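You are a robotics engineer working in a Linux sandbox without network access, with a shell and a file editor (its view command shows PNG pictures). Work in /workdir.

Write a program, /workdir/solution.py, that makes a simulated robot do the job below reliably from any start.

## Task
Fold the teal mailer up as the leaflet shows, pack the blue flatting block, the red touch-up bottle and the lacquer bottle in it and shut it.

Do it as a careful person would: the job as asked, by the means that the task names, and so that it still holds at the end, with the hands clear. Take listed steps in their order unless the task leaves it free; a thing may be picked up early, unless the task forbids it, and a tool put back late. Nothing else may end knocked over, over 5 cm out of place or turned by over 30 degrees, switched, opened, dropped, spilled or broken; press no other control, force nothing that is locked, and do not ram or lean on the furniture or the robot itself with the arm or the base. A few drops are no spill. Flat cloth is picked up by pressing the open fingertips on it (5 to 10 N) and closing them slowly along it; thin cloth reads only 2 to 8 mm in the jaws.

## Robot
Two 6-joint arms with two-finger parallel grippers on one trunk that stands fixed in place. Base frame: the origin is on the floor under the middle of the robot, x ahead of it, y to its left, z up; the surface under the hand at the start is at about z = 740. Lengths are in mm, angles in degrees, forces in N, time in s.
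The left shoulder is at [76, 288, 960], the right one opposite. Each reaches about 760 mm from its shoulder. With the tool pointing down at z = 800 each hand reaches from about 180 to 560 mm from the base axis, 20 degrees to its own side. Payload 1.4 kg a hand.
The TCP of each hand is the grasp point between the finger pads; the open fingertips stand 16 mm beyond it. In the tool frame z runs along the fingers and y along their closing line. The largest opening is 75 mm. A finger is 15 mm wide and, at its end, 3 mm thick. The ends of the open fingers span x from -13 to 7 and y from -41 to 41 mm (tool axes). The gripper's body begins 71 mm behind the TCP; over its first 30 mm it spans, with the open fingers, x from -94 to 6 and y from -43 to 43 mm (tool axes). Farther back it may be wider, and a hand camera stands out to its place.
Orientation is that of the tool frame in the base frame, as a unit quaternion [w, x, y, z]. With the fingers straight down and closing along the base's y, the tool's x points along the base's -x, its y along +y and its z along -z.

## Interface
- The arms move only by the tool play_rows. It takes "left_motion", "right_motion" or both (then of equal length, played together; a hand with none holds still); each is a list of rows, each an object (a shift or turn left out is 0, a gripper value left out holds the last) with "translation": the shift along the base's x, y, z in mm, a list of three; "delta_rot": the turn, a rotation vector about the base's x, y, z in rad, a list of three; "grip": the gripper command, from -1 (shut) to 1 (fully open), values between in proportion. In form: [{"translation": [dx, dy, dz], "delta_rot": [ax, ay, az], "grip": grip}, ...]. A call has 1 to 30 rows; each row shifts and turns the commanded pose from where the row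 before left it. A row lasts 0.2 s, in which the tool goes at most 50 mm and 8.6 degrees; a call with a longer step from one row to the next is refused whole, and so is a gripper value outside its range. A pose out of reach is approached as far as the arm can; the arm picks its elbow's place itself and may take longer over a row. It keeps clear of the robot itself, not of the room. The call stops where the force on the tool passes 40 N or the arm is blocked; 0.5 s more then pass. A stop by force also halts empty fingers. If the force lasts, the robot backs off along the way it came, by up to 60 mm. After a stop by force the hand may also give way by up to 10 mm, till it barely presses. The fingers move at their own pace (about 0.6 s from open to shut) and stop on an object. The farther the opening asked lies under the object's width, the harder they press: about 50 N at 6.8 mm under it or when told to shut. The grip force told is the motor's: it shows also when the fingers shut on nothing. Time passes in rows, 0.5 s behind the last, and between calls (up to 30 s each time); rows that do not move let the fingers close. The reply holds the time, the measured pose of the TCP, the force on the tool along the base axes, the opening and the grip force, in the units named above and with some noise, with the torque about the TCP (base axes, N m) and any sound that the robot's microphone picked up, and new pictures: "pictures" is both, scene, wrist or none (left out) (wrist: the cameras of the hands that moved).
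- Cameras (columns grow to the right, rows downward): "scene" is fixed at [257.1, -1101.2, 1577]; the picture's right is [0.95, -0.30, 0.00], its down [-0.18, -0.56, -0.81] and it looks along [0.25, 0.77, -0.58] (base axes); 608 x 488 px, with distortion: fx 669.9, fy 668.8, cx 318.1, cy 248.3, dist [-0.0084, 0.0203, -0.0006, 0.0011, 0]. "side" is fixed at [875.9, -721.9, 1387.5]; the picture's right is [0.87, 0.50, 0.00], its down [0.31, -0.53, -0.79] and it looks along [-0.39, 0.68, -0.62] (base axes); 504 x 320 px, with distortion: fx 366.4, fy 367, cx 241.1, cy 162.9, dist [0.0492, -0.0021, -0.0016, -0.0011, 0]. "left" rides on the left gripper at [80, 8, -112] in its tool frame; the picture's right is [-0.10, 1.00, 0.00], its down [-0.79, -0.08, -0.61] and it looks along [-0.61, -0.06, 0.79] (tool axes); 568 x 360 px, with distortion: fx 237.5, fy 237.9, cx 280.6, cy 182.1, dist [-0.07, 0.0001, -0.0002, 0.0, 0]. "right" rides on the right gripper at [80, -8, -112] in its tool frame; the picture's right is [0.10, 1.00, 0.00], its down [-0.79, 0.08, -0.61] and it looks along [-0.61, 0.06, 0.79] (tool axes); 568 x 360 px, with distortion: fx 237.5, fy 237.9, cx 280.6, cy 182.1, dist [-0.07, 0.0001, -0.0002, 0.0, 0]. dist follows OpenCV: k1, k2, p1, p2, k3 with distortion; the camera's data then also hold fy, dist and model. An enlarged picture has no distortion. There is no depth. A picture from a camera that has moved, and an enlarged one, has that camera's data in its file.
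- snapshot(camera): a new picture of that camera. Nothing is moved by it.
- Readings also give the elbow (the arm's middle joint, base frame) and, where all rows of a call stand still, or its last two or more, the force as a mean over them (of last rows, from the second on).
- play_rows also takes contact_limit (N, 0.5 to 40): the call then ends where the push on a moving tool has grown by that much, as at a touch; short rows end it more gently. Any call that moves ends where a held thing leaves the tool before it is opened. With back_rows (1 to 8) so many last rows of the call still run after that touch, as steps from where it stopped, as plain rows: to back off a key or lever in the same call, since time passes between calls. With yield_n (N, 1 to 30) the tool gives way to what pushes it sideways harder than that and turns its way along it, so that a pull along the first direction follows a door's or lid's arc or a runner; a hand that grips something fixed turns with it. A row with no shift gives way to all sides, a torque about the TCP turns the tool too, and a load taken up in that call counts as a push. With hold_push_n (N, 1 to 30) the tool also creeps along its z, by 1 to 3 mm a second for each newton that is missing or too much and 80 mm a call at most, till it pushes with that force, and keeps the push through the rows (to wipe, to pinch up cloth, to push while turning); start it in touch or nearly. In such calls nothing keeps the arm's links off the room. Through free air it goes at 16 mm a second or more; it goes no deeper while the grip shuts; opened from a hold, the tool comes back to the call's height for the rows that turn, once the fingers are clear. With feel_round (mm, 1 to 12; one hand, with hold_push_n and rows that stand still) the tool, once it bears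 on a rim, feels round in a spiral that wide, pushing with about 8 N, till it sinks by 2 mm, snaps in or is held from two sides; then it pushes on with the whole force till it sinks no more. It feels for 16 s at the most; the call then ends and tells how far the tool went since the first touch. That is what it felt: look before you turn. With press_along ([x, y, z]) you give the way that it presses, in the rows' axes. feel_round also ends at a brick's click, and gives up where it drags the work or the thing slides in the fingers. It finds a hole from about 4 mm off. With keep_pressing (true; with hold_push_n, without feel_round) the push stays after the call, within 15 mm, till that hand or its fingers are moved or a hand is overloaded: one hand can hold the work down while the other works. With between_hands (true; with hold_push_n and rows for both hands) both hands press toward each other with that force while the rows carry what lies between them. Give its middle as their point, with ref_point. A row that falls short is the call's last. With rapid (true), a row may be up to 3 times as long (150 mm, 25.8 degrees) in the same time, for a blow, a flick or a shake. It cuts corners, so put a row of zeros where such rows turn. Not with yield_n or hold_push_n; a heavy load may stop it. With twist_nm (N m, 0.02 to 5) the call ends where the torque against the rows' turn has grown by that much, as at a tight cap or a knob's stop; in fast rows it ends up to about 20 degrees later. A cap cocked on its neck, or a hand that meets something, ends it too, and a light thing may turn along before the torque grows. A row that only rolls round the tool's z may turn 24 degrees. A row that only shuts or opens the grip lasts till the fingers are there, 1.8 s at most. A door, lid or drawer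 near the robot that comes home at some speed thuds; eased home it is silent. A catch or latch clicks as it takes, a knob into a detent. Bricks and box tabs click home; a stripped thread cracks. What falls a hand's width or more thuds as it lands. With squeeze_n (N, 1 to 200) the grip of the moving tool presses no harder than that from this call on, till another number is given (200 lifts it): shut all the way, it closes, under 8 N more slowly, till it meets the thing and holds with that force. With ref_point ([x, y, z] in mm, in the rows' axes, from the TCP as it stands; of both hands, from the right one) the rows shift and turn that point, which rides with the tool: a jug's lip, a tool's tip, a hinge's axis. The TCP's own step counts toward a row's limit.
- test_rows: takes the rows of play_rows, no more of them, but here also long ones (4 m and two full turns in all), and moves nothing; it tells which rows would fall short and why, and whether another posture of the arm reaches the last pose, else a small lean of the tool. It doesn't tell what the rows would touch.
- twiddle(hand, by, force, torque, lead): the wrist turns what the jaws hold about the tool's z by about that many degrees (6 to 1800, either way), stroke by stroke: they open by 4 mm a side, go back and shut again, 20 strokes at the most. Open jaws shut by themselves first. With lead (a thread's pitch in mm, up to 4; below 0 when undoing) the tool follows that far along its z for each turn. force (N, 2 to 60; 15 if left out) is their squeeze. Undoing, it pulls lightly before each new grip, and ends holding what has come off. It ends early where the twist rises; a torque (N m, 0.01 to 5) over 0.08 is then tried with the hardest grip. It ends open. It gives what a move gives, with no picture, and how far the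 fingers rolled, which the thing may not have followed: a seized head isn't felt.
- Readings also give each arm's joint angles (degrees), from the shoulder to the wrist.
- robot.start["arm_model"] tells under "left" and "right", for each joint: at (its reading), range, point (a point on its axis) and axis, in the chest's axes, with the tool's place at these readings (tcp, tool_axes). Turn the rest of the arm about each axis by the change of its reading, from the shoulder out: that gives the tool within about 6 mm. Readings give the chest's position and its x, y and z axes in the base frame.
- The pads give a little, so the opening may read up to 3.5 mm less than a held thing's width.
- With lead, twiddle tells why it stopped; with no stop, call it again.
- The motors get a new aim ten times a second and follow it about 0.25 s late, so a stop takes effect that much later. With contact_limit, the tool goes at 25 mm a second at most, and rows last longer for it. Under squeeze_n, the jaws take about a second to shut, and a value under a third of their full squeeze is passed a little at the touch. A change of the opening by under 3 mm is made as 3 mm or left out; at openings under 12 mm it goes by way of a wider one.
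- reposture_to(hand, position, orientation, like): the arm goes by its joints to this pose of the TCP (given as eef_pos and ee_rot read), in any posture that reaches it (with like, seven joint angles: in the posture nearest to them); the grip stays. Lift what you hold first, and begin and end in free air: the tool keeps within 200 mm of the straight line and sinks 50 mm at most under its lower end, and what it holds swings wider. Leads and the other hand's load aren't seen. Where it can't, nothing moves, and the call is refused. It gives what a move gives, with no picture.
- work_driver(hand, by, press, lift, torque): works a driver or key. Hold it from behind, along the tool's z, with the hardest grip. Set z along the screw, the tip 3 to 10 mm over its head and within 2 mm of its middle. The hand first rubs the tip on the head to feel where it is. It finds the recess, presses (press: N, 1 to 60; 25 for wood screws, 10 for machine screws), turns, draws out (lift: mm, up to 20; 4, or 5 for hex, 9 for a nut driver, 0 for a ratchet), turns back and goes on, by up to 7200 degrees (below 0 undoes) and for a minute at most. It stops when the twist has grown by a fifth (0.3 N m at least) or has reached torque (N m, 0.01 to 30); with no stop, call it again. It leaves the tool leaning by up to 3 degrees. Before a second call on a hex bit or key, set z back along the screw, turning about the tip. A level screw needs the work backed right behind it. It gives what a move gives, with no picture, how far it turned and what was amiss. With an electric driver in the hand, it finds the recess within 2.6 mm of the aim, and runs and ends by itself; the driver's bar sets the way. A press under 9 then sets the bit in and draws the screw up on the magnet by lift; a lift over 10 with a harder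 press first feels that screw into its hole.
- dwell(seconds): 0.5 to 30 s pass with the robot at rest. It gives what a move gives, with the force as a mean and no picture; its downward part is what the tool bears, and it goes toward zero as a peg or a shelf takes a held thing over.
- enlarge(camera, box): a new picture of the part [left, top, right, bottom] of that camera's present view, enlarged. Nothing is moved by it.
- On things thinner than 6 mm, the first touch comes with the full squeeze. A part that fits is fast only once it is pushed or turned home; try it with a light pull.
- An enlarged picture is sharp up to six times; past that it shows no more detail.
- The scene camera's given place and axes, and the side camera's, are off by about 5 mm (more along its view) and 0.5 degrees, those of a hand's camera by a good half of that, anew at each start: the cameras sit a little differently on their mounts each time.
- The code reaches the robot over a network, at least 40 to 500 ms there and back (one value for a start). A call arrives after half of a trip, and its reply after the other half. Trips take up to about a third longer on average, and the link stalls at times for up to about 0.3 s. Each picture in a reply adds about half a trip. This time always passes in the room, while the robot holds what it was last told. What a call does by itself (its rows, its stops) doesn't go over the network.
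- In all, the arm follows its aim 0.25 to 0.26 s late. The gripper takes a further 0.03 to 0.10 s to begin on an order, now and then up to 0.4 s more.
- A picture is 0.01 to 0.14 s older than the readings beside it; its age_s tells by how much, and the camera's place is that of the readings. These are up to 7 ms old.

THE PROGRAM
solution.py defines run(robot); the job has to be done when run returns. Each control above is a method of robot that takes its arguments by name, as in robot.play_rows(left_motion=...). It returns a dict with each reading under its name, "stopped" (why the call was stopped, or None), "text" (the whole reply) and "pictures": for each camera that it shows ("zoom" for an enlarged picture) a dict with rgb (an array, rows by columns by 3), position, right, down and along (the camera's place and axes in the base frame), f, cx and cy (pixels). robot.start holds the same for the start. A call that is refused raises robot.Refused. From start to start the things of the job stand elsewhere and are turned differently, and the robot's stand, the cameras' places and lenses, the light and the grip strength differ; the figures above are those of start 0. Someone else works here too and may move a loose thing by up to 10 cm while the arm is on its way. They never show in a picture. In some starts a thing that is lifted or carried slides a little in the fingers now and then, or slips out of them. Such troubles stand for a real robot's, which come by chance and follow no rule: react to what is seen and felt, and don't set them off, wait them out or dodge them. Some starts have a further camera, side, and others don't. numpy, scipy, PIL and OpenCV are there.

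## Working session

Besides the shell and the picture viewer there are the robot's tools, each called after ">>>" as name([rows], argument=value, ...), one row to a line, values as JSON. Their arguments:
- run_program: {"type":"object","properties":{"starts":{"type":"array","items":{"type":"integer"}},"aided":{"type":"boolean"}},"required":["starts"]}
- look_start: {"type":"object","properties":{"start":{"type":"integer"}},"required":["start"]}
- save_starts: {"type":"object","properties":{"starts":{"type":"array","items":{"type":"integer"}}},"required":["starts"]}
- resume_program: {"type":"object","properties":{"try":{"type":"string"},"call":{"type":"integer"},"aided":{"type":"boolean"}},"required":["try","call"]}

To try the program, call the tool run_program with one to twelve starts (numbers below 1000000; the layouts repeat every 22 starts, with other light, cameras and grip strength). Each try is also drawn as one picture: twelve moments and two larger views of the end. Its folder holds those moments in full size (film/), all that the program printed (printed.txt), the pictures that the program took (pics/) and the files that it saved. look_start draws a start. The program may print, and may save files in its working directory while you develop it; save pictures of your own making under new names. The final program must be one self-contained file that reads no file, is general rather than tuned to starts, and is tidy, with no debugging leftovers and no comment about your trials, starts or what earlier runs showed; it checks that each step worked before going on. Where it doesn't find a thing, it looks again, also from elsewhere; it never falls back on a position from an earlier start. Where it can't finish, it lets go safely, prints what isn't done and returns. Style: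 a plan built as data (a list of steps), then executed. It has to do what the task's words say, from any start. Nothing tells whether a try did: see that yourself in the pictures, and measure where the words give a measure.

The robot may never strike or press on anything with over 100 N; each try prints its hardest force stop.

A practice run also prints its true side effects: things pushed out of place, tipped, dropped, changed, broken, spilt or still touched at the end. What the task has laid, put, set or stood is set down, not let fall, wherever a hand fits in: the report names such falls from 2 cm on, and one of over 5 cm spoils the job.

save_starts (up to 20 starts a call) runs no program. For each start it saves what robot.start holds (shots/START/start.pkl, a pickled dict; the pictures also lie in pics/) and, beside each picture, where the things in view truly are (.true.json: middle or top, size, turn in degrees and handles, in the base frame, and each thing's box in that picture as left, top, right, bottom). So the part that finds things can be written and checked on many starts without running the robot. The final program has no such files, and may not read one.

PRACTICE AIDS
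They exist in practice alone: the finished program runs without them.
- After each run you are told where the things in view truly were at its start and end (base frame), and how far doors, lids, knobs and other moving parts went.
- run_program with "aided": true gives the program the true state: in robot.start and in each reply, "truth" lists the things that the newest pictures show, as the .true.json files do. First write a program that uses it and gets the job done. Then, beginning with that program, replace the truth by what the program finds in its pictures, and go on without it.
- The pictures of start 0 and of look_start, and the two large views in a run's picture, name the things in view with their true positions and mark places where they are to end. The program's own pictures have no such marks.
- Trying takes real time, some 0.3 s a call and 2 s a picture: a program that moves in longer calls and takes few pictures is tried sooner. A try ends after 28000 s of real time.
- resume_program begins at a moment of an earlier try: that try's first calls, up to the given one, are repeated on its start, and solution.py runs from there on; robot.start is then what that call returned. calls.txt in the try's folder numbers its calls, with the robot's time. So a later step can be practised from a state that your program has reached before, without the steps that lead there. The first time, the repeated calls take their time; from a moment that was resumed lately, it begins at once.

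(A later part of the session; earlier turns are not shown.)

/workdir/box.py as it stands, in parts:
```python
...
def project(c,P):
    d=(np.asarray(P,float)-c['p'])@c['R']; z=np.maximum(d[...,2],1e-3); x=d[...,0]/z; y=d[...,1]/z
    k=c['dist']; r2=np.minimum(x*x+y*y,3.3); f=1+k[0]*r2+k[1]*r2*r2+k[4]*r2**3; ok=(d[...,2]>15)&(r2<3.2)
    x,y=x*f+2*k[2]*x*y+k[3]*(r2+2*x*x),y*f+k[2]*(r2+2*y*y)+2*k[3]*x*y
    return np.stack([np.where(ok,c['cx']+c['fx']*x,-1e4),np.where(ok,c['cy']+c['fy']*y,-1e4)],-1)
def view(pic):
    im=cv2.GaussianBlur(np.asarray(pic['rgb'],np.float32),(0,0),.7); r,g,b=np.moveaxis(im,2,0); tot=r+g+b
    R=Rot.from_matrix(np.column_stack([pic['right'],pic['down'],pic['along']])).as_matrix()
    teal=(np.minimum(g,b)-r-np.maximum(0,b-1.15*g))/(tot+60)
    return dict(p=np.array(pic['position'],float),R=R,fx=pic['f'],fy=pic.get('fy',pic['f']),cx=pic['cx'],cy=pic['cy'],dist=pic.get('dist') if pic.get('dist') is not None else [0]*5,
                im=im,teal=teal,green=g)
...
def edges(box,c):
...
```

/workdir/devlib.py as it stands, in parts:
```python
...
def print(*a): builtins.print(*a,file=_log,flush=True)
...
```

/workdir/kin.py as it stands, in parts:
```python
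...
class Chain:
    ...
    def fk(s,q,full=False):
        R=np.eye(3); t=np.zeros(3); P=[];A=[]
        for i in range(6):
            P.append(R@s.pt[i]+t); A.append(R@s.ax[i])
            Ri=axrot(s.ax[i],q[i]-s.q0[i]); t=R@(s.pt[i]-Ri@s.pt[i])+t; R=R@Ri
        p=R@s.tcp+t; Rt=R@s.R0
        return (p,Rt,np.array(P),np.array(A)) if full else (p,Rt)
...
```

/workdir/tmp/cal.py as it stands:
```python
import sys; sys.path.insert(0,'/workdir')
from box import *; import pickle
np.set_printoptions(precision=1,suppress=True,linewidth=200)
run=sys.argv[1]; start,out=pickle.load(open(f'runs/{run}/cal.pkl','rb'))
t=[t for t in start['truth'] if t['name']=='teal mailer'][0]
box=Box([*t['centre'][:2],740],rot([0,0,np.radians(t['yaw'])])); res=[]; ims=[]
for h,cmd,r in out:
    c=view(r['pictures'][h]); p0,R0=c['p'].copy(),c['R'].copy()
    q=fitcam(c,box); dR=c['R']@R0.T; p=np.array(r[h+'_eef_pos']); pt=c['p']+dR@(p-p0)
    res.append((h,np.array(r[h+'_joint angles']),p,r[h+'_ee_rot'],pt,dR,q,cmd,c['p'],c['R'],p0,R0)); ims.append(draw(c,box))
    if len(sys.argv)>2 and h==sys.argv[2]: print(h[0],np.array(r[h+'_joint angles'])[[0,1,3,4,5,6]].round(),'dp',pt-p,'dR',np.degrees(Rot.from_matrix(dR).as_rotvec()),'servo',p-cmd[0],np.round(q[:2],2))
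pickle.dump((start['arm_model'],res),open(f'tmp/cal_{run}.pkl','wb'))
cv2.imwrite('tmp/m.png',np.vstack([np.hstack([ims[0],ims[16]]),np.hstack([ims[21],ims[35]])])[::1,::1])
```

View /workdir/tmp/m.png

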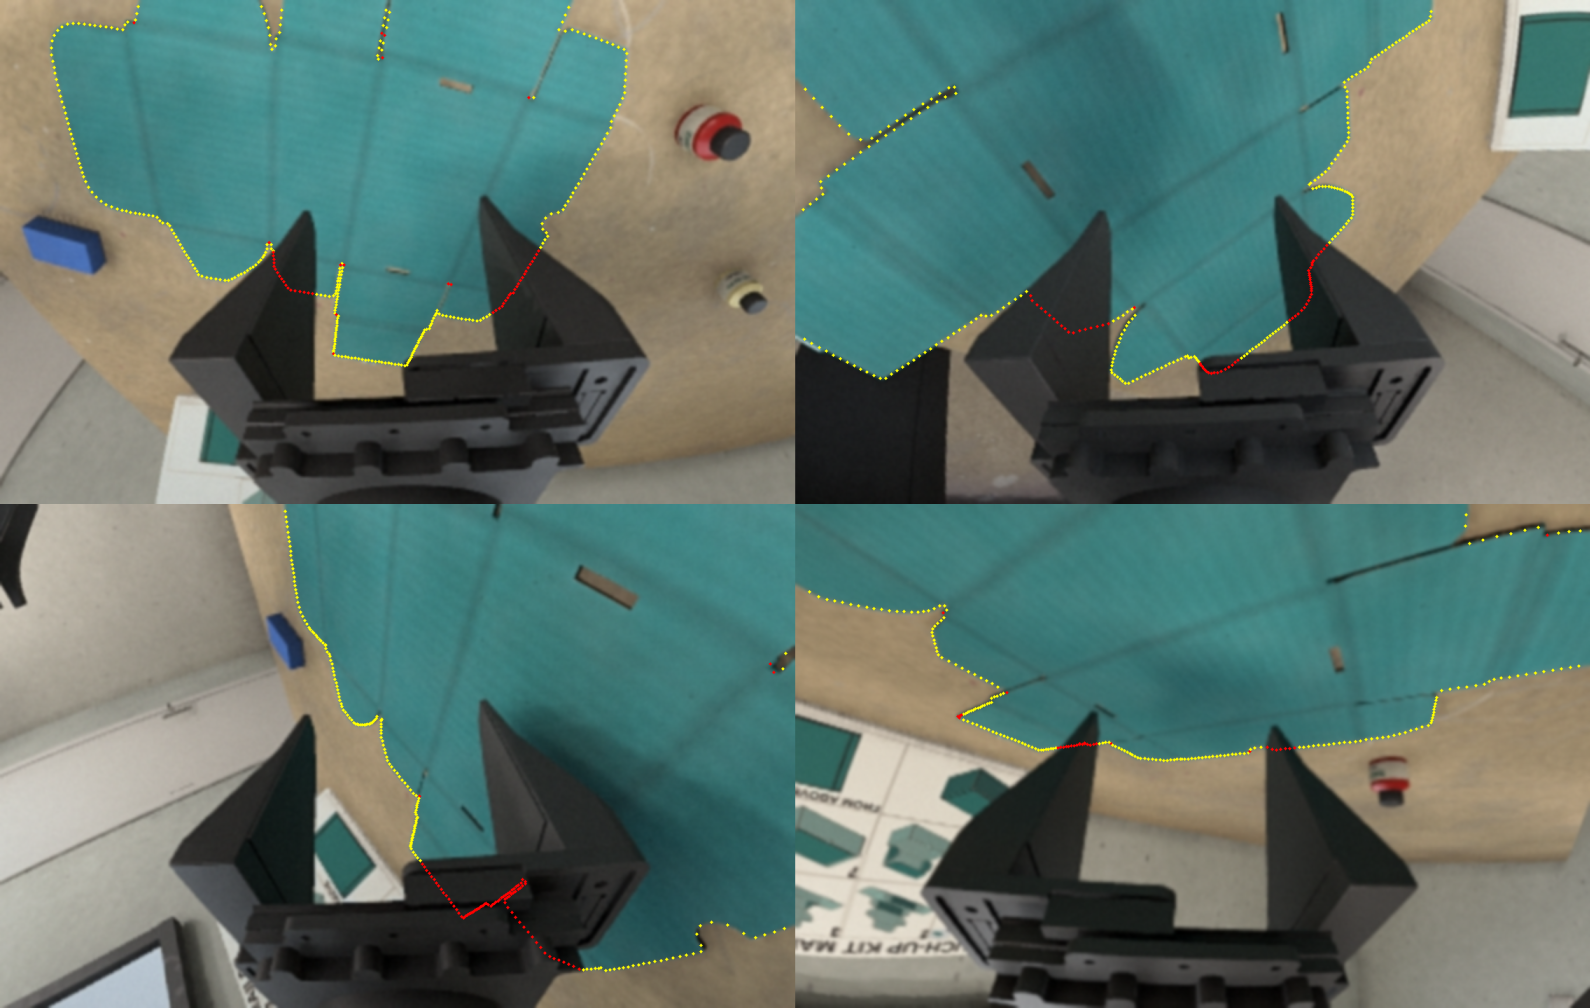

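```bash
cd /workdir && cat > tmp/cal2.py <<'E'
import sys; sys.path.insert(0,'/workdir')
from kin import *; import pickle
np.set_printoptions(precision=1,suppress=True,linewidth=200)
for run in ('024_start8','024_start14'):
  am,res=pickle.load(open(f'tmp/cal_{run}.pkl','rb'))
  for h in('left','right'):
    ch=Chain(am[h]); A=[];y=[]; qp=None; D=[]
    for hh,q,p,quat,pt,dR,ql,cmd,cp,cR,p0,R0 in res:
        if hh!=h: continue
        q=np.radians(q[[0,1,3,4,5,6]]); pf,Rf,P,Ax=ch.fk(q,True)
        J=np.vstack([np.cross(Ax,p-P).T,200*Ax.T]); Rt=Rot.from_quat(np.roll(quat,-1)).as_matrix()
        Jm=np.block([[Rt,np.cross(Rt.T,p-p0).T],[np.zeros((3,3)),200*Rt]])
        g=np.array([np.cross(p-P[i],[0,0,-1])@Ax[i] for i in range(6)])/400
        sg=np.zeros(6) if qp is None else np.where(np.abs(q-qp)>.01,np.sign(q-qp),sg); qp=q
        D.append(np.r_[pt-p,np.degrees(Rot.from_matrix(dR).as_rotvec()),pf-p])
        A.append(np.hstack([J*np.radians(1),Jm*np.r_[3,3,3,.005,.005,.005],np.eye(6)[:,[0,1,5]]*[.5,.5,1],J*g*np.radians(.5),J*sg*np.radians(.2)])); y.append(np.r_[pt-p,200*Rot.from_matrix(dR).as_rotvec()])
    A=np.vstack(A); y=np.hstack(y); D=np.array(D)
    print(run,h,'mean',D.mean(0),'sd',D.std(0))
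    for n in(6,12,15,21,27):
        a=A[:,:n]; x=np.linalg.solve(a.T@a+np.eye(n)*.7,a.T@y); r=(y-a@x).reshape(-1,6)
        if n in(15,21,27): print('  ',n,r.std(0),x)
E
python tmp/cal2.py
```

```text
024_start8 left mean [ 5.6  1.5  0.7  0.1  0.6  0.5 -0.1 -0.  -0. ] sd [2.6 2.  1.5 0.2 0.3 0.2 0.3 0.3 0.4]
   15 [0.8 0.7 1.  0.6 0.6 0.7] [-0.8  0.5 -0.2  0.4 -0.5 -0.3 -1.3 -0.6 -1.1  0.1 -1.2  0.2  2.8 -2.6  0.4]
   21 [0.8 0.7 0.9 0.5 0.7 0.7] [-0.8  0.7 -0.8  0.6 -0.5 -0.3 -1.2 -0.6 -0.9  0.  -1.1  0.2  2.  -2.   0.4  0.  -0.2  1.   1.2 -0.3  0.3]
   27 [0.6 0.6 0.8 0.4 0.6 0.6] [-0.7  0.5 -0.8  0.6 -0.5 -0.2 -1.2 -0.5 -1.1  0.  -1.   0.2  1.7 -1.5  0.2  0.   0.5  0.7  0.8 -0.   0.2 -0.4 -0.3  0.2 -0.3  0.2 -0.3]
024_start8 right mean [  8.4 -12.9  -9.5  -3.8   3.5   1.3  -0.1   0.1   0.1] sd [7.5 9.6 8.1 2.6 1.1 2.9 0.2 0.2 0.3]
   15 [ 7.   9.4  7.   8.6  3.8 10.3] [-2.3  1.7 -0.5  3.5  0.2 -1.8 -0.8  2.  -0.3  1.5  1.  -0.7 14.  12.9  5.5]
   21 [ 7.2  9.6  6.1  8.3  3.5 10.4] [-2.3 -4.6 -1.6  3.8  0.2 -1.9 -0.8  2.  -0.2  1.5  0.7 -0.7 12.8 12.1  5.5  0.  12.   2.5  0.3 -2.1 -0.1]
   27 [7.  9.7 6.  8.4 3.5 9.8] [-2.3 -3.9 -1.9  3.9  0.  -2.  -1.   2.1  0.   1.8  0.3 -0.8 12.2 11.7  4.6  0.  10.6  3.3  0.1 -2.2 -0.2 -1.2  0.7 -0.7 -1.  -1.2  4.4]
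024_start14 left mean [ 2.3 -3.3 -4.4 -1.2 -0.2 -2.2 -0.1 -0.1  0.1] sd [1.6 1.2 2.4 0.6 0.8 0.3 0.3 0.2 0.3]
   15 [0.7 0.9 0.7 0.7 0.7 0.6] [-0.4 -0.3  0.7 -0.8 -1.4 -2.5 -0.7 -1.   1.7  0.1 -0.4  1.   0.9 -0.7  0.5]
   21 [0.7 0.9 0.8 0.6 0.6 0.6] [-0.4 -0.2  0.6 -0.7 -1.4 -2.5 -0.6 -1.   1.9  0.  -0.2  1.   0.5 -0.5  0.5  0.  -0.2 -0.1  1.3  0.7  0.2]
   27 [0.6 0.7 0.8 0.6 0.6 0.5] [-0.4 -0.2  0.5 -0.7 -1.4 -2.6 -0.7 -1.   1.8 -0.1 -0.2  1.   0.2 -0.2  0.6  0.  -0.1 -0.1  1.   0.8  0.1 -0.5 -0.1 -0.1 -0.5 -0.  -0.2]
024_start14 right mean [  0.8 -17.6  -7.3  -2.5   0.    1.1  -0.   -0.   -0. ] sd [20.  15.  14.7  5.3  5.   3.3  0.3  0.2  0.3]
   15 [19.4 14.  13.5 18.3 16.8 11.4] [-0.1  2.6 -3.5  4.4  2.9 -0.2  1.6 -4.  -0.1 -6.7 -5.8  0.9  1.5  5.   6.6]
   21 [19.5 14.  13.4 18.2 16.8 11.4] [-0.1  4.7 -5.6  4.8  2.9 -0.2  1.7 -4.1 -0.2 -6.7 -5.4  0.9  0.3  3.9  6.5  0.  -2.5  3.2  3.2 -0.2 -0.4]
   27 [19.6 14.  12.8 17.6 17.  10.4] [-0.4  3.6 -5.5  4.6  2.7 -0.4  2.  -3.9 -1.  -6.7 -5.8  0.8  0.7  4.1  5.7  0.   0.3  1.4  4.4 -1.  -2.  -4.  -0.7  1.6  2.1 -4.5 -4.4]
```

```bash
cd /workdir && python tmp/cal.py 024_start14 right | cut -c1-130 | sed -n '1,24p' | awk 'NR%2==1'; python tmp/cal.py 024_start8 right | awk 'NR%2==1'
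```

```text
r [38. 65. 27. 81. 90. 38.] dp [-35.  -57.   -0.3] dR [ 9.4 -7.4  3.4] servo [0. 0. 0.] [0.3 1.3]
r [39. 69. 26. 78. 90. 39.] dp [ -1.3 -17.6 -12.5] dR [-4.6  0.2  1.3] servo [0. 0. 0.] [0.8 0.6]
r [39. 68. 26. 79. 90. 39.] dp [ -0.2 -17.4 -12.5] dR [-4.6  0.3  1.4] servo [0. 0. 0.] [0.8 0.6]
r [39. 69. 26. 78. 90. 39.] dp [  1.2 -16.3  -9.5] dR [-4.1 -0.4  1.3] servo [0. 0. 0.] [0.8 0.6]
r [39. 68. 26. 78. 90. 39.] dp [ -0.  -17.6 -12.4] dR [-4.6  0.3  1.4] servo [0. 0. 0.] [0.8 0.6]
r [46. 56. 56. 56. 97. 12.] dp [-14.   10.6 -16.3] dR [  5.5 -10.4 -10. ] servo [-27.3 -22.8   4.7] [0.3 1.4]
r [47. 55. 57. 55. 98. 12.] dp [  4.9 -14.9  -8.2] dR [-5.3  0.2  1.6] servo [-27.2 -20.2   9.9] [0.8 0.5]
r [46. 80. 15. 80. 96.  8.] dp [-10.  -18.  -21.5] dR [-0.8 -7.8  2.3] servo [0. 0. 0.] [0.4 1.3]
r [ 53.  43.  90.  20. 101. -75.] dp [  8.7 -12.7 -11.8] dR [-5.7  0.2  0.7] servo [-8.  -8.   1.7] [0.7 0.7]
r [ 50.  79.  17.  78.  96. -42.] dp [-12.3 -16.5  -6.4] dR [ 5.2 -2.2  1. ] servo [0. 0. 0.] [0.2 0.9]
r [33. 63. 52. 48. 65. 38.] dp [  1.7 -11.9 -16.2] dR [-4.8  1.   1. ] servo [-1.4 -2.3 20.7] [0.6 0.4]
r [33. 62. 52. 48. 65. 38.] dp [  1.  -10.7 -15.2] dR [-4.7  0.9  1. ] servo [ 1.1 -5.2 21.8] [0.6 0.4]
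r [38. 53. 55. 72. 90. 38.] dp [  6.1 -15.5  -5.5] dR [-2.9  3.6  2.1] servo [-1.3 -0.6  0.6] [0.8 0.7]
r [38. 54. 54. 72. 90. 38.] dp [  5.7 -15.   -6. ] dR [-2.9  3.6  2.1] servo [-0.6 -0.2 -2.3] [0.8 0.7]
r [38. 54. 54. 72. 90. 38.] dp [  9.9 -13.6  -1.7] dR [-2.4  2.9  2. ] servo [-0.8  0.8 -5.4] [0.8 0.7]
r [38. 53. 55. 72. 90. 38.] dp [  6.6 -15.6  -4.6] dR [-2.8  3.5  2.1] servo [-1.2  1.3  1.8] [0.8 0.6]
r [38. 54. 54. 73. 90. 38.] dp [ 11.4 -11.5  -0.8] dR [-2.3  2.8  2. ] servo [-3.7 -0.3 -4.1] [0.8 0.7]
r [42. 38. 91. 32. 92.  7.] dp [  7.2 -16.7 -11.7] dR [-4.   3.4  1.8] servo [ 0.5 -0.1 -0.9] [0.8 0.5]
r [42. 37. 92. 31. 93.  6.] dp [  6.2 -15.2 -10.9] dR [-4.   3.2  2. ] servo [-0.3  0.5  2.3] [0.8 0.5]
r [ 45.  56.  59.  65.  90. -35.] dp [  6.8 -17.5  -6.2] dR [-3.6  3.4  1.9] servo [-0.1 -2.3 -2.4] [0.8 0.6]
r [ 50.  29. 115.   7.  97. -77.] dp [  8.4 -17.6 -18.5] dR [-4.9  2.8  1.7] servo [-0.  -1.  -3.2] [0.7 0.7]
r [38. 54. 63. 64. 90. 47.] dp [  5.1 -15.3  -6. ] dR [-3.2  3.8  2.3] servo [-1.8 -1.8 -3.1] [0.7 0.7]
r [28. 47. 86. 32. 64. 32.] dp [ 4.6 -8.8 -9.2] dR [-2.5  3.1  1.8] servo [-0.3  0.1  1.5] [0.5 0.4]
r [28. 47. 86. 32. 64. 32.] dp [  6.2 -11.   -9. ] dR [-2.4  3.1  1.6] servo [ 0.8 -0.2  3.9] [0.5 0.4]
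```

```bash
cd /workdir
python - <<'E'
import pickle,numpy as np,cv2
s=pickle.load(open('/workdir/shots/3/start.pkl','rb')); print([k for k in s]); print(s['arm_model']['right']); print({k:v for k,v in s['pictures']['left'].items() if k!='rgb'})
# fingertip pixels at the starts
import sys; sys.path.insert(0,'/workdir')
from box import *
out=[]
for i in range(20):
    s=pickle.load(open(f'/workdir/shots/{i}/start.pkl','rb'))
    for h in('left','right'):
        c=view(s['pictures'][h]); R=Rot.from_quat(np.roll(s[h+'_ee_rot'],-1)).as_matrix(); p=np.array(s[h+'_eef_pos'])
        if i<3: print(h,np.round((c['p']-p)@R,1),c['fx'],c['im'].shape,project(c,p+np.array([[0,-39,16],[0,39,16]])@R.T).round(1).tolist())
        q=project(c,p+np.array([[0,-39,16],[0,39,16]])@R.T).round().astype(int)
        if i<10: out.append(np.hstack([cv2.resize(s['pictures'][h]['rgb'][y-15:y+25,x-20:x+20,::-1],None,fx=4,fy=4,interpolation=2) for x,y in q]))
cv2.imwrite('/workdir/tmp/m.png',np.vstack([np.hstack(out[i:i+4]) for i in range(0,20,4)]))
E
```

```text
['stopped', 'text', 'time', 'left_eef_pos', 'left_ee_rot', 'left_force', 'left_wrist_torque', 'left_finger_gap', 'left_grip_force', 'left_joint angles', 'left_elbow', 'right_eef_pos', 'right_ee_rot', 'right_force', 'right_wrist_torque', 'right_finger_gap', 'right_grip_force', 'right_joint angles', 'right_elbow', 'chest position', 'chest axes', 'pictures', 'arm_model']
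{'at': [43.44, 15.46, 0.0, 88.21, 76.05, 89.68, 43.32], 'range': [[-148.0, 173.0], [-88.0, 118.0], [0.0, 0.0], [2.0, 175.0], [-88.0, 88.0], [2.0, 178.0], [-118.0, 118.0]], 'point': [[60.0, -300.0, -40.9], [74.5, -286.2, 0.0], [74.5, -286.2, 0.0], [125.6, -237.8, 254.4], [308.8, -64.4, 254.8], [337.8, -37.0, 181.0], [309.1, -63.9, 145.5]], 'axis': [[0.0, 0.0, 1.0], [-0.6875, 0.7262, 0.0], [0.0, 0.0, 0.0], [-0.6875, 0.7262, 0.0], [-0.6875, 0.7262, 0.0], [-0.7261, -0.6875, -0.0049], [-0.0003, 0.0075, -1.0]], 'slides': [False, False, False, False, False, False, False], 'tcp': [265.0, -63.0, 14.5], 'tool_axes': [[-1.0, -0.0021, 0.0003], [-0.0021, 1.0, 0.0075], [-0.0003, 0.0075, -1.0]]}
{'position': array([ 210.6,  172. , 1127.9]), 'right': array([ 0.0973,  0.9952, -0.0063]), 'down': array([ 0.788 , -0.0731,  0.6113]), 'along': array([ 0.6079, -0.0644, -0.7914]), 'f': 237.5, 'cx': 280.6, 'cy': 182.1, 'fy': 237.9, 'dist': array([-0.07  ,  0.0001, -0.0002,  0.    ,  0.    ]), 'model': 'radial', 'age_s': 0.026}
left [  80.8    7.6 -111.3] 237.5 (360, 568, 3) [[221.4, 165.9], [343.5, 156.0]]
right [  80.2   -7.7 -112.3] 237.5 (360, 568, 3) [[218.8, 154.4], [340.4, 164.6]]
left [  80.7    7.6 -111.1] 237.5 (360, 568, 3) [[220.7, 165.1], [343.0, 155.3]]
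right [  80.    -7.9 -112.2] 237.5 (360, 568, 3) [[218.3, 153.7], [340.1, 164.0]]
left [  79.2    8.1 -111. ] 237.5 (360, 568, 3) [[219.3, 163.7], [342.2, 153.4]]
right [  79.9   -8.1 -112.4] 237.5 (360, 568, 3) [[219.1, 153.3], [340.8, 163.5]]
```

View /workdir/tmp/m.png

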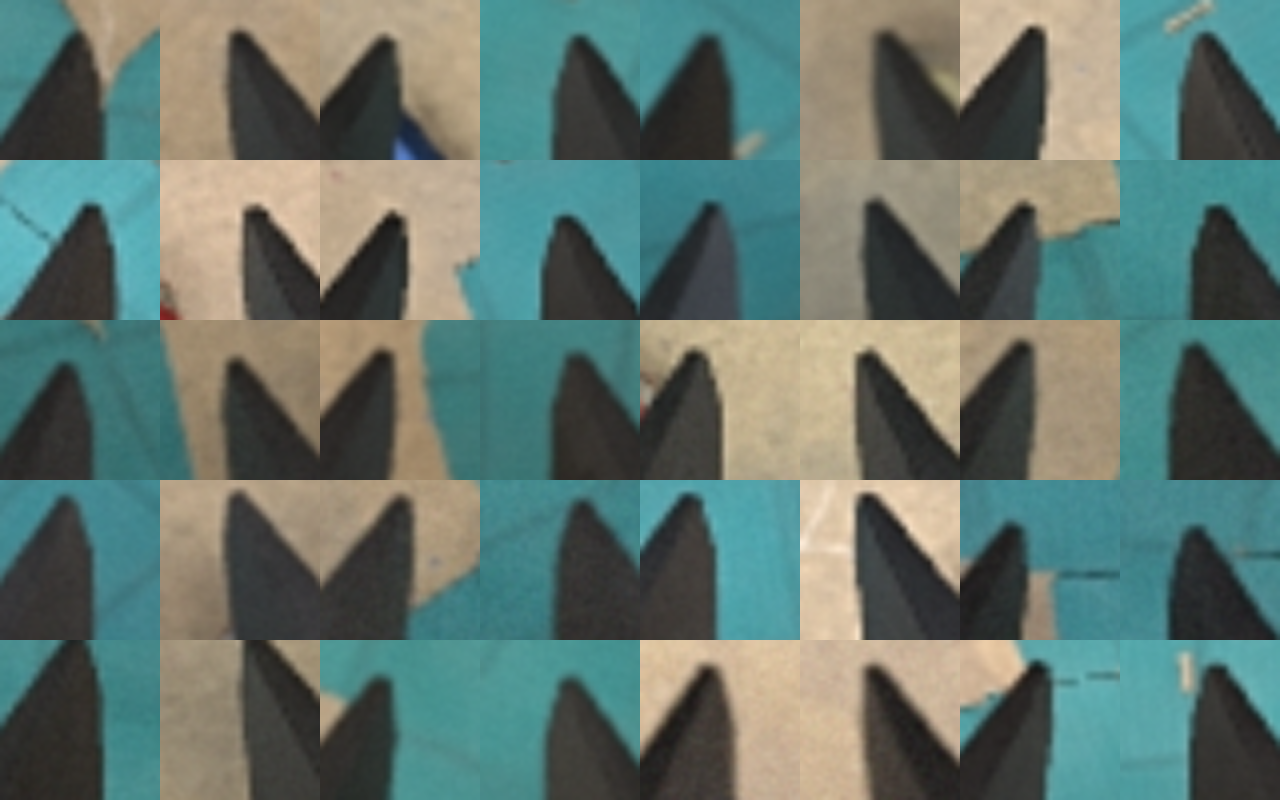

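```bash
mkdir -p /workdir/src && cd /workdir/src && cat > a_geo.py <<'E'
import cv2
import numpy as np
from scipy.spatial.transform import Rotation

TABLE = 740.0
CARD = 3.0
UP = np.array([0.0, 0.0, 1.0])
TIP = np.array([0.0, 0.0, 16.0])
HANDS = ("left", "right")
OTHER = {"left": "right", "right": "left"}
OUTWARD = {"left": 1, "right": -1}


class Trouble(Exception):
    """A step did not come out as it should."""


# ---------------------------------------------------------------- geometry

def vec(*values):
    return np.array(values, float)


def unit(v):
    return np.asarray(v, float) / np.linalg.norm(v)


def sin(degrees):
    return np.sin(np.radians(degrees))


def cos(degrees):
    return np.cos(np.radians(degrees))


def wrap(degrees):
    return (degrees + 180) % 360 - 180


def heading(degrees):
    return vec(cos(degrees), sin(degrees), 0)


def bearing(v):
    return np.degrees(np.arctan2(v[1], v[0]))


def rot(rotvec):
    return cv2.Rodrigues(np.asarray(rotvec, float))[0]


def turn(axis, degrees):
    return rot(np.asarray(axis, float) * np.radians(degrees))


def rotvec(R):
    return Rotation.from_matrix(R).as_rotvec()


def inside(polygon, points):
    a, b = polygon, np.roll(polygon, -1, 0)
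    x, y = points[:, :1], points[:, 1:2]
    cut = (b[:, 0] - a[:, 0]) * (y - a[:, 1]) / (b[:, 1] - a[:, 1] + 1e-12) + a[:, 0]
    return (((a[:, 1] > y) != (b[:, 1] > y)) & (x < cut)).sum(1) % 2 == 1


# ---------------------------------------------------------------- the mailer
# Its frame lies under the middle of the floor panel: u to the right, v toward the lid, w up.

def make_panels():
    """name: (parent, point on the crease, axis that folds it inward, outline on the flat blank)"""
    def arc(u, v, radius, first, last, n):
        return [(u + radius * cos(t), v + radius * sin(t)) for t in np.linspace(first, last, n)]

    def strip(u0, u1, half0, half1):
        return [(u0, -half0), (u1, -half1), (u1, half1), (u0, half0)]

    def band(half, v0, v1):
        return [(-half, v0), (half, v0), (half, v1), (-half, v1)]

    panels = {
        "floor": (None, (0, 0), (1, 0), band(85.7, -49, 49)),
        "front": ("floor", (0, -49), (-1, 0),
                  [(-82.4, -49), (-82.4, -114)] + arc(0, -114, 11, 180, 0, 7) + [(82.4, -114), (82.4, -49)]),
        "back": ("floor", (0, 49), (1, 0), band(82.4, 49, 114)),
        "lid": ("back", (0, 114), (1, 0), band(74.4, 114, 208.6)),
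        "tuck": ("lid", (0, 208.6), (1, 0),
                 [(-69.4, 208.6), (69.4, 208.6)] + arc(45.4, 243, 24, 0, 90, 5) + arc(-45.4, 243, 24, 90, 180, 5)),
    }
    ear = [(82.4, 52), (123, 52), (126.5, 55.5), (126.5, 97), (102, 111), (82.4, 112)]
    wing = [(74.4, 117), (84, 118), (94, 122), (104, 129), (116, 140), (129.5, 156), (129.5, 182), (74.4, 202)]
    for sign, side in ((-1, "left "), (1, "right ")):
        for name, parent, outline in (
                ("front ear", "front", [(u, -v) for u, v in ear[::-1]]),
                ("back ear", "back", ear),
                ("wing", "lid", wing),
                ("outer", "floor", strip(85.7, 150.8, 50, 50)),
                ("top", side + "outer", strip(150.8, 157.5, 46, 46)),
                ("inner", side + "top", strip(157.5, 219.5, 46, 43.5))):
            panels[side + name] = (parent, (sign * outline[0][0], 0), (0, -sign),
                                   [(sign * u, v) for u, v in outline[::sign]])
    return {name: (parent, vec(*point, CARD / 2), vec(*axis, 0), np.array(outline, float))
            for name, (parent, point, axis, outline) in panels.items()}


def make_rim(spacing=4.0):
    """Points along all outlines: their panel, place, outward direction and whether they lie on a crease."""
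    rows = []
    for index, name in enumerate(NAMES):
        outline = PANELS[name][3]
        for a, b in zip(outline, np.roll(outline, -1, 0)):
            n = max(1, round(np.linalg.norm(b - a) / spacing))
            out = unit([b[1] - a[1], a[0] - b[0]])
            points = a + np.outer((np.arange(n) + 0.5) / n, b - a)
            crease = np.any([inside(PANELS[m][3], points + 0.4 * out) for m in NAMES if m != name], 0)
            rows += [(index, *point, *out, flag) for point, flag in zip(points, crease)]
    rows = np.array(rows)
    return rows[:, 0].astype(int), rows[:, 1:3], rows[:, 3:5], rows[:, 5] > 0


def hangs_on(name, crease):
    return name is not None and (name == crease or hangs_on(PANELS[name][0], crease))


PANELS = make_panels()
NAMES = list(PANELS)
CREASES = NAMES[1:]
RIM_PANEL, RIM_POINT, RIM_OUT, RIM_CREASE = make_rim()
HANGS_ON = np.array([[hangs_on(name, crease) for crease in CREASES] for name in NAMES])


class Mailer:
    """Its state: place (3), tilt about x and y, yaw, then the angle of every crease (mm, degrees)."""
    KEYS = ["x", "y", "z", "tilt x", "tilt y", "yaw"] + CREASES

    def __init__(self, state):
        self.state = np.array(state, float)
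        self.p = self.state[:3]
        self.R = rot(np.radians([state[3], state[4], 0])) @ turn(UP, state[5])
        self.u, self.v = self.R[:, 0], self.R[:, 1]

    def __getitem__(self, key):
        return self.state[self.KEYS.index(key)]

    def at(self, u, v, w=0.0):
        return self.p + self.R @ vec(u, v, w)

    def local(self, points):
        return (points - self.p) @ self.R

    def frames(self):
        frames = {"floor": (self.R, self.p)}
        for name, angle in zip(CREASES, self.state[6:]):
            parent, point, axis, _ = PANELS[name]
            R, p = frames[parent]
            fold = turn(axis, angle)
            frames[name] = (R @ fold, p + R @ (point - fold @ point))
        return frames

    def on(self, panel, u, v, w=CARD / 2):
        """Where a point of the flat blank is now."""
        R, p = self.frames()[panel]
        return p + R @ vec(u, v, w)


E
cat > b_arm.py <<'E'
# ---------------------------------------------------------------- the arms

class Arm:
    """One arm's kinematics, and the errors between its readings and where the hand truly is.

    error: joint offsets (6, degrees), sag under its weight (6, degrees), camera mount (3 mm, 3 degrees).
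    """
    JOINTS = [0, 1, 3, 4, 5, 6]
    ERROR_SPREAD = vec(1, 1, 1.2, 2.2, 2.2, 2.2, 0, .3, .5, .7, .3, 0, 2, 2, 2, .3, .3, .3)
    PLAY_SPREAD = vec(.1, .1, .12, .25, .25, .25)

    def __init__(self, name, start):
        model, chest = start["arm_model"][name], np.array(start["chest position"], float)
        self.name = name
        self.q0 = np.array(model["at"], float)[self.JOINTS]
        self.limits = np.array(model["range"], float)[self.JOINTS]
        self.points = np.array(model["point"], float)[self.JOINTS] + chest
        self.axes = np.array([unit(model["axis"][j]) for j in self.JOINTS])
        self.tcp = np.array(model["tcp"], float) + chest
        self.R0 = Rotation.from_matrix(np.array(model["tool_axes"]).T).as_matrix()
        self.base = vec(*self.points[0][:2], TABLE)
        self.error = np.zeros(18)
        self.read(start)
        self.resync()

    def read(self, reply):
        self.q = np.array(reply[self.name + "_joint angles"], float)[self.JOINTS]
        self.read_p = np.array(reply[self.name + "_eef_pos"], float)
        self.read_R = Rotation.from_quat(np.roll(reply[self.name + "_ee_rot"], -1)).as_matrix()
        self.gap = reply[self.name + "_finger_gap"]
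        self.force = np.array(reply[self.name + "_force"], float)

    def resync(self):
        """After a stop the robot's command is where the hand has got to."""
        self.command, self.aim, self.aim_q = (self.read_p, self.read_R), self.pose(), self.q

    def forward(self, q):
        R, t, points, axes = np.eye(3), np.zeros(3), [], []
        for point, axis, angle in zip(self.points, self.axes, q - self.q0):
            points.append(R @ point + t)
            axes.append(R @ axis)
            joint = turn(axis, angle)
            R, t = R @ joint, t + R @ (point - joint @ point)
        return R @ self.tcp + t, R @ self.R0, np.array(points), np.array(axes)

    def inverse(self, p, R, q=None):
        """Joint angles for a pose, and how far they keep from their limits (below zero: out of reach)."""
        q = vec(bearing(p - self.base), 40, 90, 35, 90, 0) if q is None else q
        for _ in range(30):
            p_now, R_now, points, axes = self.forward(q)
            miss = np.r_[p - p_now, 200 * rotvec(R @ R_now.T)]
            if np.linalg.norm(miss) < 0.2:
                q = wrap(q)
                return q, np.minimum(q - self.limits[:, 0], self.limits[:, 1] - q).min()
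            J = np.vstack([np.cross(axes, p_now - points).T, 200 * axes.T])
            step = np.degrees(J.T @ np.linalg.solve(J @ J.T + 9 * np.eye(6), miss))
            q = q + step * min(1, 25 / np.abs(step).max())
        return np.clip(wrap(q), *self.limits.T), -90.0

    def offsets(self, q, error):
        p, _, points, axes = self.forward(q)
        return error[:6] + error[6:12] * (np.cross(p - points, -UP) * axes).sum(1) / 400

    def drift(self, q, error, play=0):
        """The rigid motion (R, t) from the hand as read at these joint angles to the true hand."""
        p0, R0 = self.forward(q)[:2]
        p1, R1 = self.forward(q + self.offsets(q, error) + play)[:2]
        return R1 @ R0.T, p1 - R1 @ R0.T @ p0

    def pose(self):
        R, t = self.drift(self.q, self.error)
        return R @ self.read_p + t, R @ self.read_R

    def tip(self, offset=TIP):
        p, R = self.pose()
        return p + R @ offset

    def command_for(self, p, R):
        """The pose to ask for so that the hand truly goes to (p, R)."""
        q, margin = self.inverse(p, R, self.aim_q)
        if margin > -20:
            self.aim_q = q - self.offsets(q, self.error)
        drift, t = self.drift(self.aim_q, self.error)
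        return drift.T @ (p - t), drift.T @ R


def tool(along, closing, camera):
    """The hand's orientation: fingers along one direction, closing along another, its camera toward a third."""
    z = unit(along)
    x = unit(np.cross(closing, z))
    x = x if x @ camera > 0 else -x
    return np.column_stack([x, np.cross(z, x), z])


def leaning(toward, tilt):
    """A direction that leans from straight down toward a level one."""
    return unit([toward[0], toward[1], 0]) * sin(tilt) - UP * cos(tilt)


def tip_at(point, R, offset=TIP):
    """The pose that puts a point of the hand (the fingertips, unless told otherwise) at a place."""
    return point - R @ offset, R


E
cat > c_see.py <<'E'
# ---------------------------------------------------------------- pictures

class View:
    """A picture with its camera. p and R are the camera's place and axes as best known."""

    def __init__(self, name, picture, arm=None):
        self.name, self.arm = name, arm
        self.image = cv2.GaussianBlur(np.asarray(picture["rgb"], np.float32), (0, 0), 0.7)
        self.given_p = self.p = np.array(picture["position"], float)
        axes = np.column_stack([picture["right"], picture["down"], picture["along"]])
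        self.given_R = self.R = Rotation.from_matrix(axes).as_matrix()
        self.f = vec(picture["f"], picture.get("fy", picture["f"]))
        self.centre = vec(picture["cx"], picture["cy"])
        self.dist = np.zeros(5) if picture.get("dist") is None else np.array(picture["dist"], float)
        self.size = vec(*self.image.shape[1::-1])
        if arm:
            self.q, self.tool_R, self.gap = arm.q, arm.read_R, arm.gap
        r, g, b = np.moveaxis(self.image, 2, 0)
        self.green = np.ascontiguousarray(g)
        self.teal = (np.minimum(g, b) - r - np.maximum(0, b - 1.15 * g)) / (r + g + b + 60)
        bench = (r - b) / (r + g + b + 60) > 0.045
        self.label = (self.teal > 0.06).astype(np.float32) - bench
        self.coarse = None

    def project(self, points):
        d = (np.asarray(points, float) - self.p) @ self.R
        x, y = np.moveaxis(d[..., :2] / np.maximum(d[..., 2:], 1e-3), -1, 0)
        k, r2 = self.dist, np.minimum(x * x + y * y, 3.3)
        radial = 1 + k[0] * r2 + k[1] * r2 ** 2 + k[4] * r2 ** 3
        bent = np.stack([x * radial + 2 * k[2] * x * y + k[3] * (r2 + 2 * x * x),
                         y * radial + k[2] * (r2 + 2 * y * y) + 2 * k[3] * x * y], -1)
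        return np.where(((d[..., 2] > 15) & (r2 < 3.2))[..., None], self.centre + self.f * bent, -1e4)

    def rays(self, pixels):
        K = np.array([[self.f[0], 0, self.centre[0]], [0, self.f[1], self.centre[1]], [0, 0, 1]])
        flat = cv2.undistortPoints(np.asarray(pixels, float).reshape(-1, 1, 2), K, self.dist)[:, 0]
        return np.c_[flat, np.ones(len(flat))] @ self.R.T

    def shows(self, pixels, border=4):
        return np.all((pixels > border) & (pixels < self.size - 1 - border), -1)

    @staticmethod
    def sample(layer, pixels):
        return cv2.remap(layer, np.asarray(pixels, np.float32), None, cv2.INTER_LINEAR)

    def overlap(self, frames, shrink=4):
        """How much of a mailer with these panel frames would fall on teal, less what would fall on the bench."""
        size = (self.size / shrink).astype(int)
        if self.coarse is None:
            grid = np.stack(np.meshgrid(np.arange(size[0]), np.arange(size[1])), -1) * shrink
            straight = np.dstack([(grid - self.centre) / self.f, np.ones(size[::-1])])
            self.coarse = self.sample(cv2.blur(self.label, (shrink, shrink)),
                                      self.project(self.p + 100 * straight @ self.R.T))
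        mask = np.zeros(size[::-1], np.uint8)
        for name, (R, p) in frames.items():
            d = (PANELS[name][3] @ R[:, :2].T + p + R[:, 2] * CARD / 2 - self.p) @ self.R
            if d[:, 2].max() > 20:
                pixels = (self.centre + self.f * d[:, :2] / np.maximum(d[:, 2:], 10)) / shrink
                cv2.fillPoly(mask, [np.round(pixels * 8).astype(np.int32)], 1, cv2.LINE_8, 3)
        return float((self.coarse * mask).sum())


def crossings(frames, eye, points):
    """For each ray from the eye and each panel: how far along it meets the panel (1: at its point)."""
    found = np.full((len(points), len(NAMES)), np.inf)
    for index, name in enumerate(NAMES):
        R, p = frames[name]
        origin, rays = (eye - p) @ R, (points - eye) @ R
        for face in (0, CARD):
            t = (face - origin[2]) / (rays[:, 2] + 1e-9)
            met = (t > 0) & inside(PANELS[name][3], origin[:2] + t[:, None] * rays[:, :2])
            found[met, index] = np.minimum(found[met, index], t[met])
    return found


def expected_edges(frames, view):
    """The points where the picture should show the end of a teal face, against the room or against a cut edge."""
    R = np.array([frames[name][0] for name in NAMES])[RIM_PANEL]
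    normal, out = R[:, :, 2], np.einsum("nij,nj->ni", R[:, :, :2], RIM_OUT)
    P = np.einsum("nij,nj->ni", R[:, :, :2], RIM_POINT) + np.array([frames[name][1] for name in NAMES])[RIM_PANEL]
    facing = ((view.p - P) * normal).sum(1) / np.linalg.norm(view.p - P, axis=1)
    P = P + normal * (facing[:, None] > 0) * CARD
    k = np.flatnonzero(view.shows(view.project(P)) & (np.abs(facing) > 0.15))
    P, out, along, panel = P[k], out[k], np.cross(normal[k], out[k]), RIM_PANEL[k]
    distance = np.linalg.norm(P - view.p, axis=1)
    ray = (P - view.p) / distance[:, None]
    across = np.cross(ray, along)
    across *= (np.sign((across * out).sum(1)) / np.linalg.norm(across, axis=1))[:, None]
    before = crossings(frames, view.p, P - out)
    before[np.arange(len(k)), panel] = np.inf
    cut = np.where(RIM_CREASE[k], 0, CARD * np.maximum(0, -(out * ray).sum(1)))
    beyond = crossings(frames, view.p, P + across * (cut + 1.2)[:, None]).min(1, initial=np.inf)
    free = np.isinf(beyond)
    use = (before.min(1, initial=np.inf) > 1 - 2 / distance) & (free | (cut * view.f[0] / distance > 1.2) & (beyond > 1))
    pixels = view.project(P)
    n = (view.project(P + along) - pixels)[:, ::-1] * [1, -1]
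    n *= (np.sign(((view.project(P + across) - pixels) * n).sum(1)) / (np.linalg.norm(n, axis=1) + 1e-9))[:, None]
    return {"P": P[use], "pixel": pixels[use], "normal": n[use], "panel": panel[use], "free": free[use]}


def find_edges(view, edges, reach):
    """How far from each expected point, along its normal, the picture has such an edge, and whether it has one."""
    if not len(edges["P"]):
        return np.zeros(0), np.zeros(0, bool)
    reach = np.broadcast_to(reach, len(edges["P"]))[:, None]
    s = np.arange(-np.ceil(reach.max()) - 2, np.ceil(reach.max()) + 2.1, 0.5)
    n = edges["normal"][:, None]
    line = edges["pixel"][:, None] + n * s[:, None]
    beside = [line + n[..., ::-1] * [shift, -shift] for shift in (-2, 0, 2)]
    teal = np.array([view.sample(view.teal, points) for points in beside])
    green = np.array([view.sample(view.green, points) for points in beside])
    fades = (teal[..., :-6] - teal[..., 6:]).min(0)
    darkens = 0.25 * ((green[..., :-6] - green[..., 6:]) / (green[..., :-6] + 20)).min(0)
    valid = (teal[1, :, :-6] > 0.08) & view.shows(line[:, 3:-3], 3)
    score, s = np.where(edges["free"][:, None], fades, np.maximum(fades, darkens)) * valid, s[3:-3]
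    peak = (score >= np.roll(score, 1, 1)) & (score > np.roll(score, -1, 1)) & (score > 0.05) & (np.abs(s) <= reach)
    peak &= np.roll(valid, 1, 1) & np.roll(valid, -1, 1)
    j = np.argmax(peak * (np.minimum(score, 0.15) + 0.05) / (1 + (s / (0.6 * reach)) ** 2), 1).clip(1, len(s) - 2)
    a, b, c = (score[np.arange(len(j)), j + k] for k in (-1, 0, 1))
    return s[j] + 0.25 * np.clip((a - c) / np.minimum(a - 2 * b + c, -1e-6), -1, 1), peak[np.arange(len(j)), j]


def find_fingertip(view, near):
    """The pixel of the dark fingertip that points up the picture near a pixel, or None."""
    x, y = np.round(near).astype(int)
    patch = cv2.resize(view.image[y - 14:y + 16, x - 14:x + 15].max(2), None, fx=4, fy=4, interpolation=cv2.INTER_CUBIC)
    dark, light = np.percentile(patch[-24:], 12), np.median(patch[:12])
    if light < 1.6 * dark or patch[:12].min() < 0.7 * light:
        return None
    parts = cv2.connectedComponents((patch < (dark + light) / 2).astype(np.uint8))[1]
    rows, columns = np.nonzero(parts == np.bincount(parts[-4], minlength=2)[1:].argmax() + 1)
    if not len(rows) or rows.min() < 12:
        return None
    return vec(x - 14 + (columns[rows < rows.min() + 6].mean() - 1.5) / 4, y - 14 + (rows.min() - 2) / 4)


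E
cd .. && cat > tmp/tips.py <<'E'
import pickle
exec(''.join(open(f'/workdir/src/{n}.py').read() for n in('a_geo','b_arm','c_see')))
np.set_printoptions(precision=2,suppress=True)
D=[]
for i in range(20):
    s=pickle.load(open(f'/workdir/shots/{i}/start.pkl','rb'))
    for h in HANDS:
        a=Arm(h,s); v=View(h,s['pictures'][h],a); P=a.read_p+np.array([[5,-39,16],[5,39,16]])@a.read_R.T
        t=[find_fingertip(v,p) for p in v.project(P)]
        if any(x is None for x in t): print(i,h,'none'); continue
        r=v.rays(t)@a.read_R; c=(v.p-a.read_p)@a.read_R; Q=c+r*((16-c[2])/r[:,2])[:,None]
        D.append([OUTWARD[h],*Q[0,:2],*Q[1,:2],Q[1,1]-Q[0,1],a.gap])
D=np.array(D)
for s in(1,-1): print(D[D[:,0]==s].mean(0),D[D[:,0]==s].std(0))
E
python tmp/tips.py
```

```text
0 left none
10 right none
[  1.     6.04 -39.32   6.26  39.15  78.47  74.99] [0.   2.48 1.76 2.51 2.06 1.57 0.06]
[ -1.     5.18 -40.02   5.28  39.7   79.73  74.99] [0.   2.14 1.54 2.12 1.2  1.47 0.07]
```

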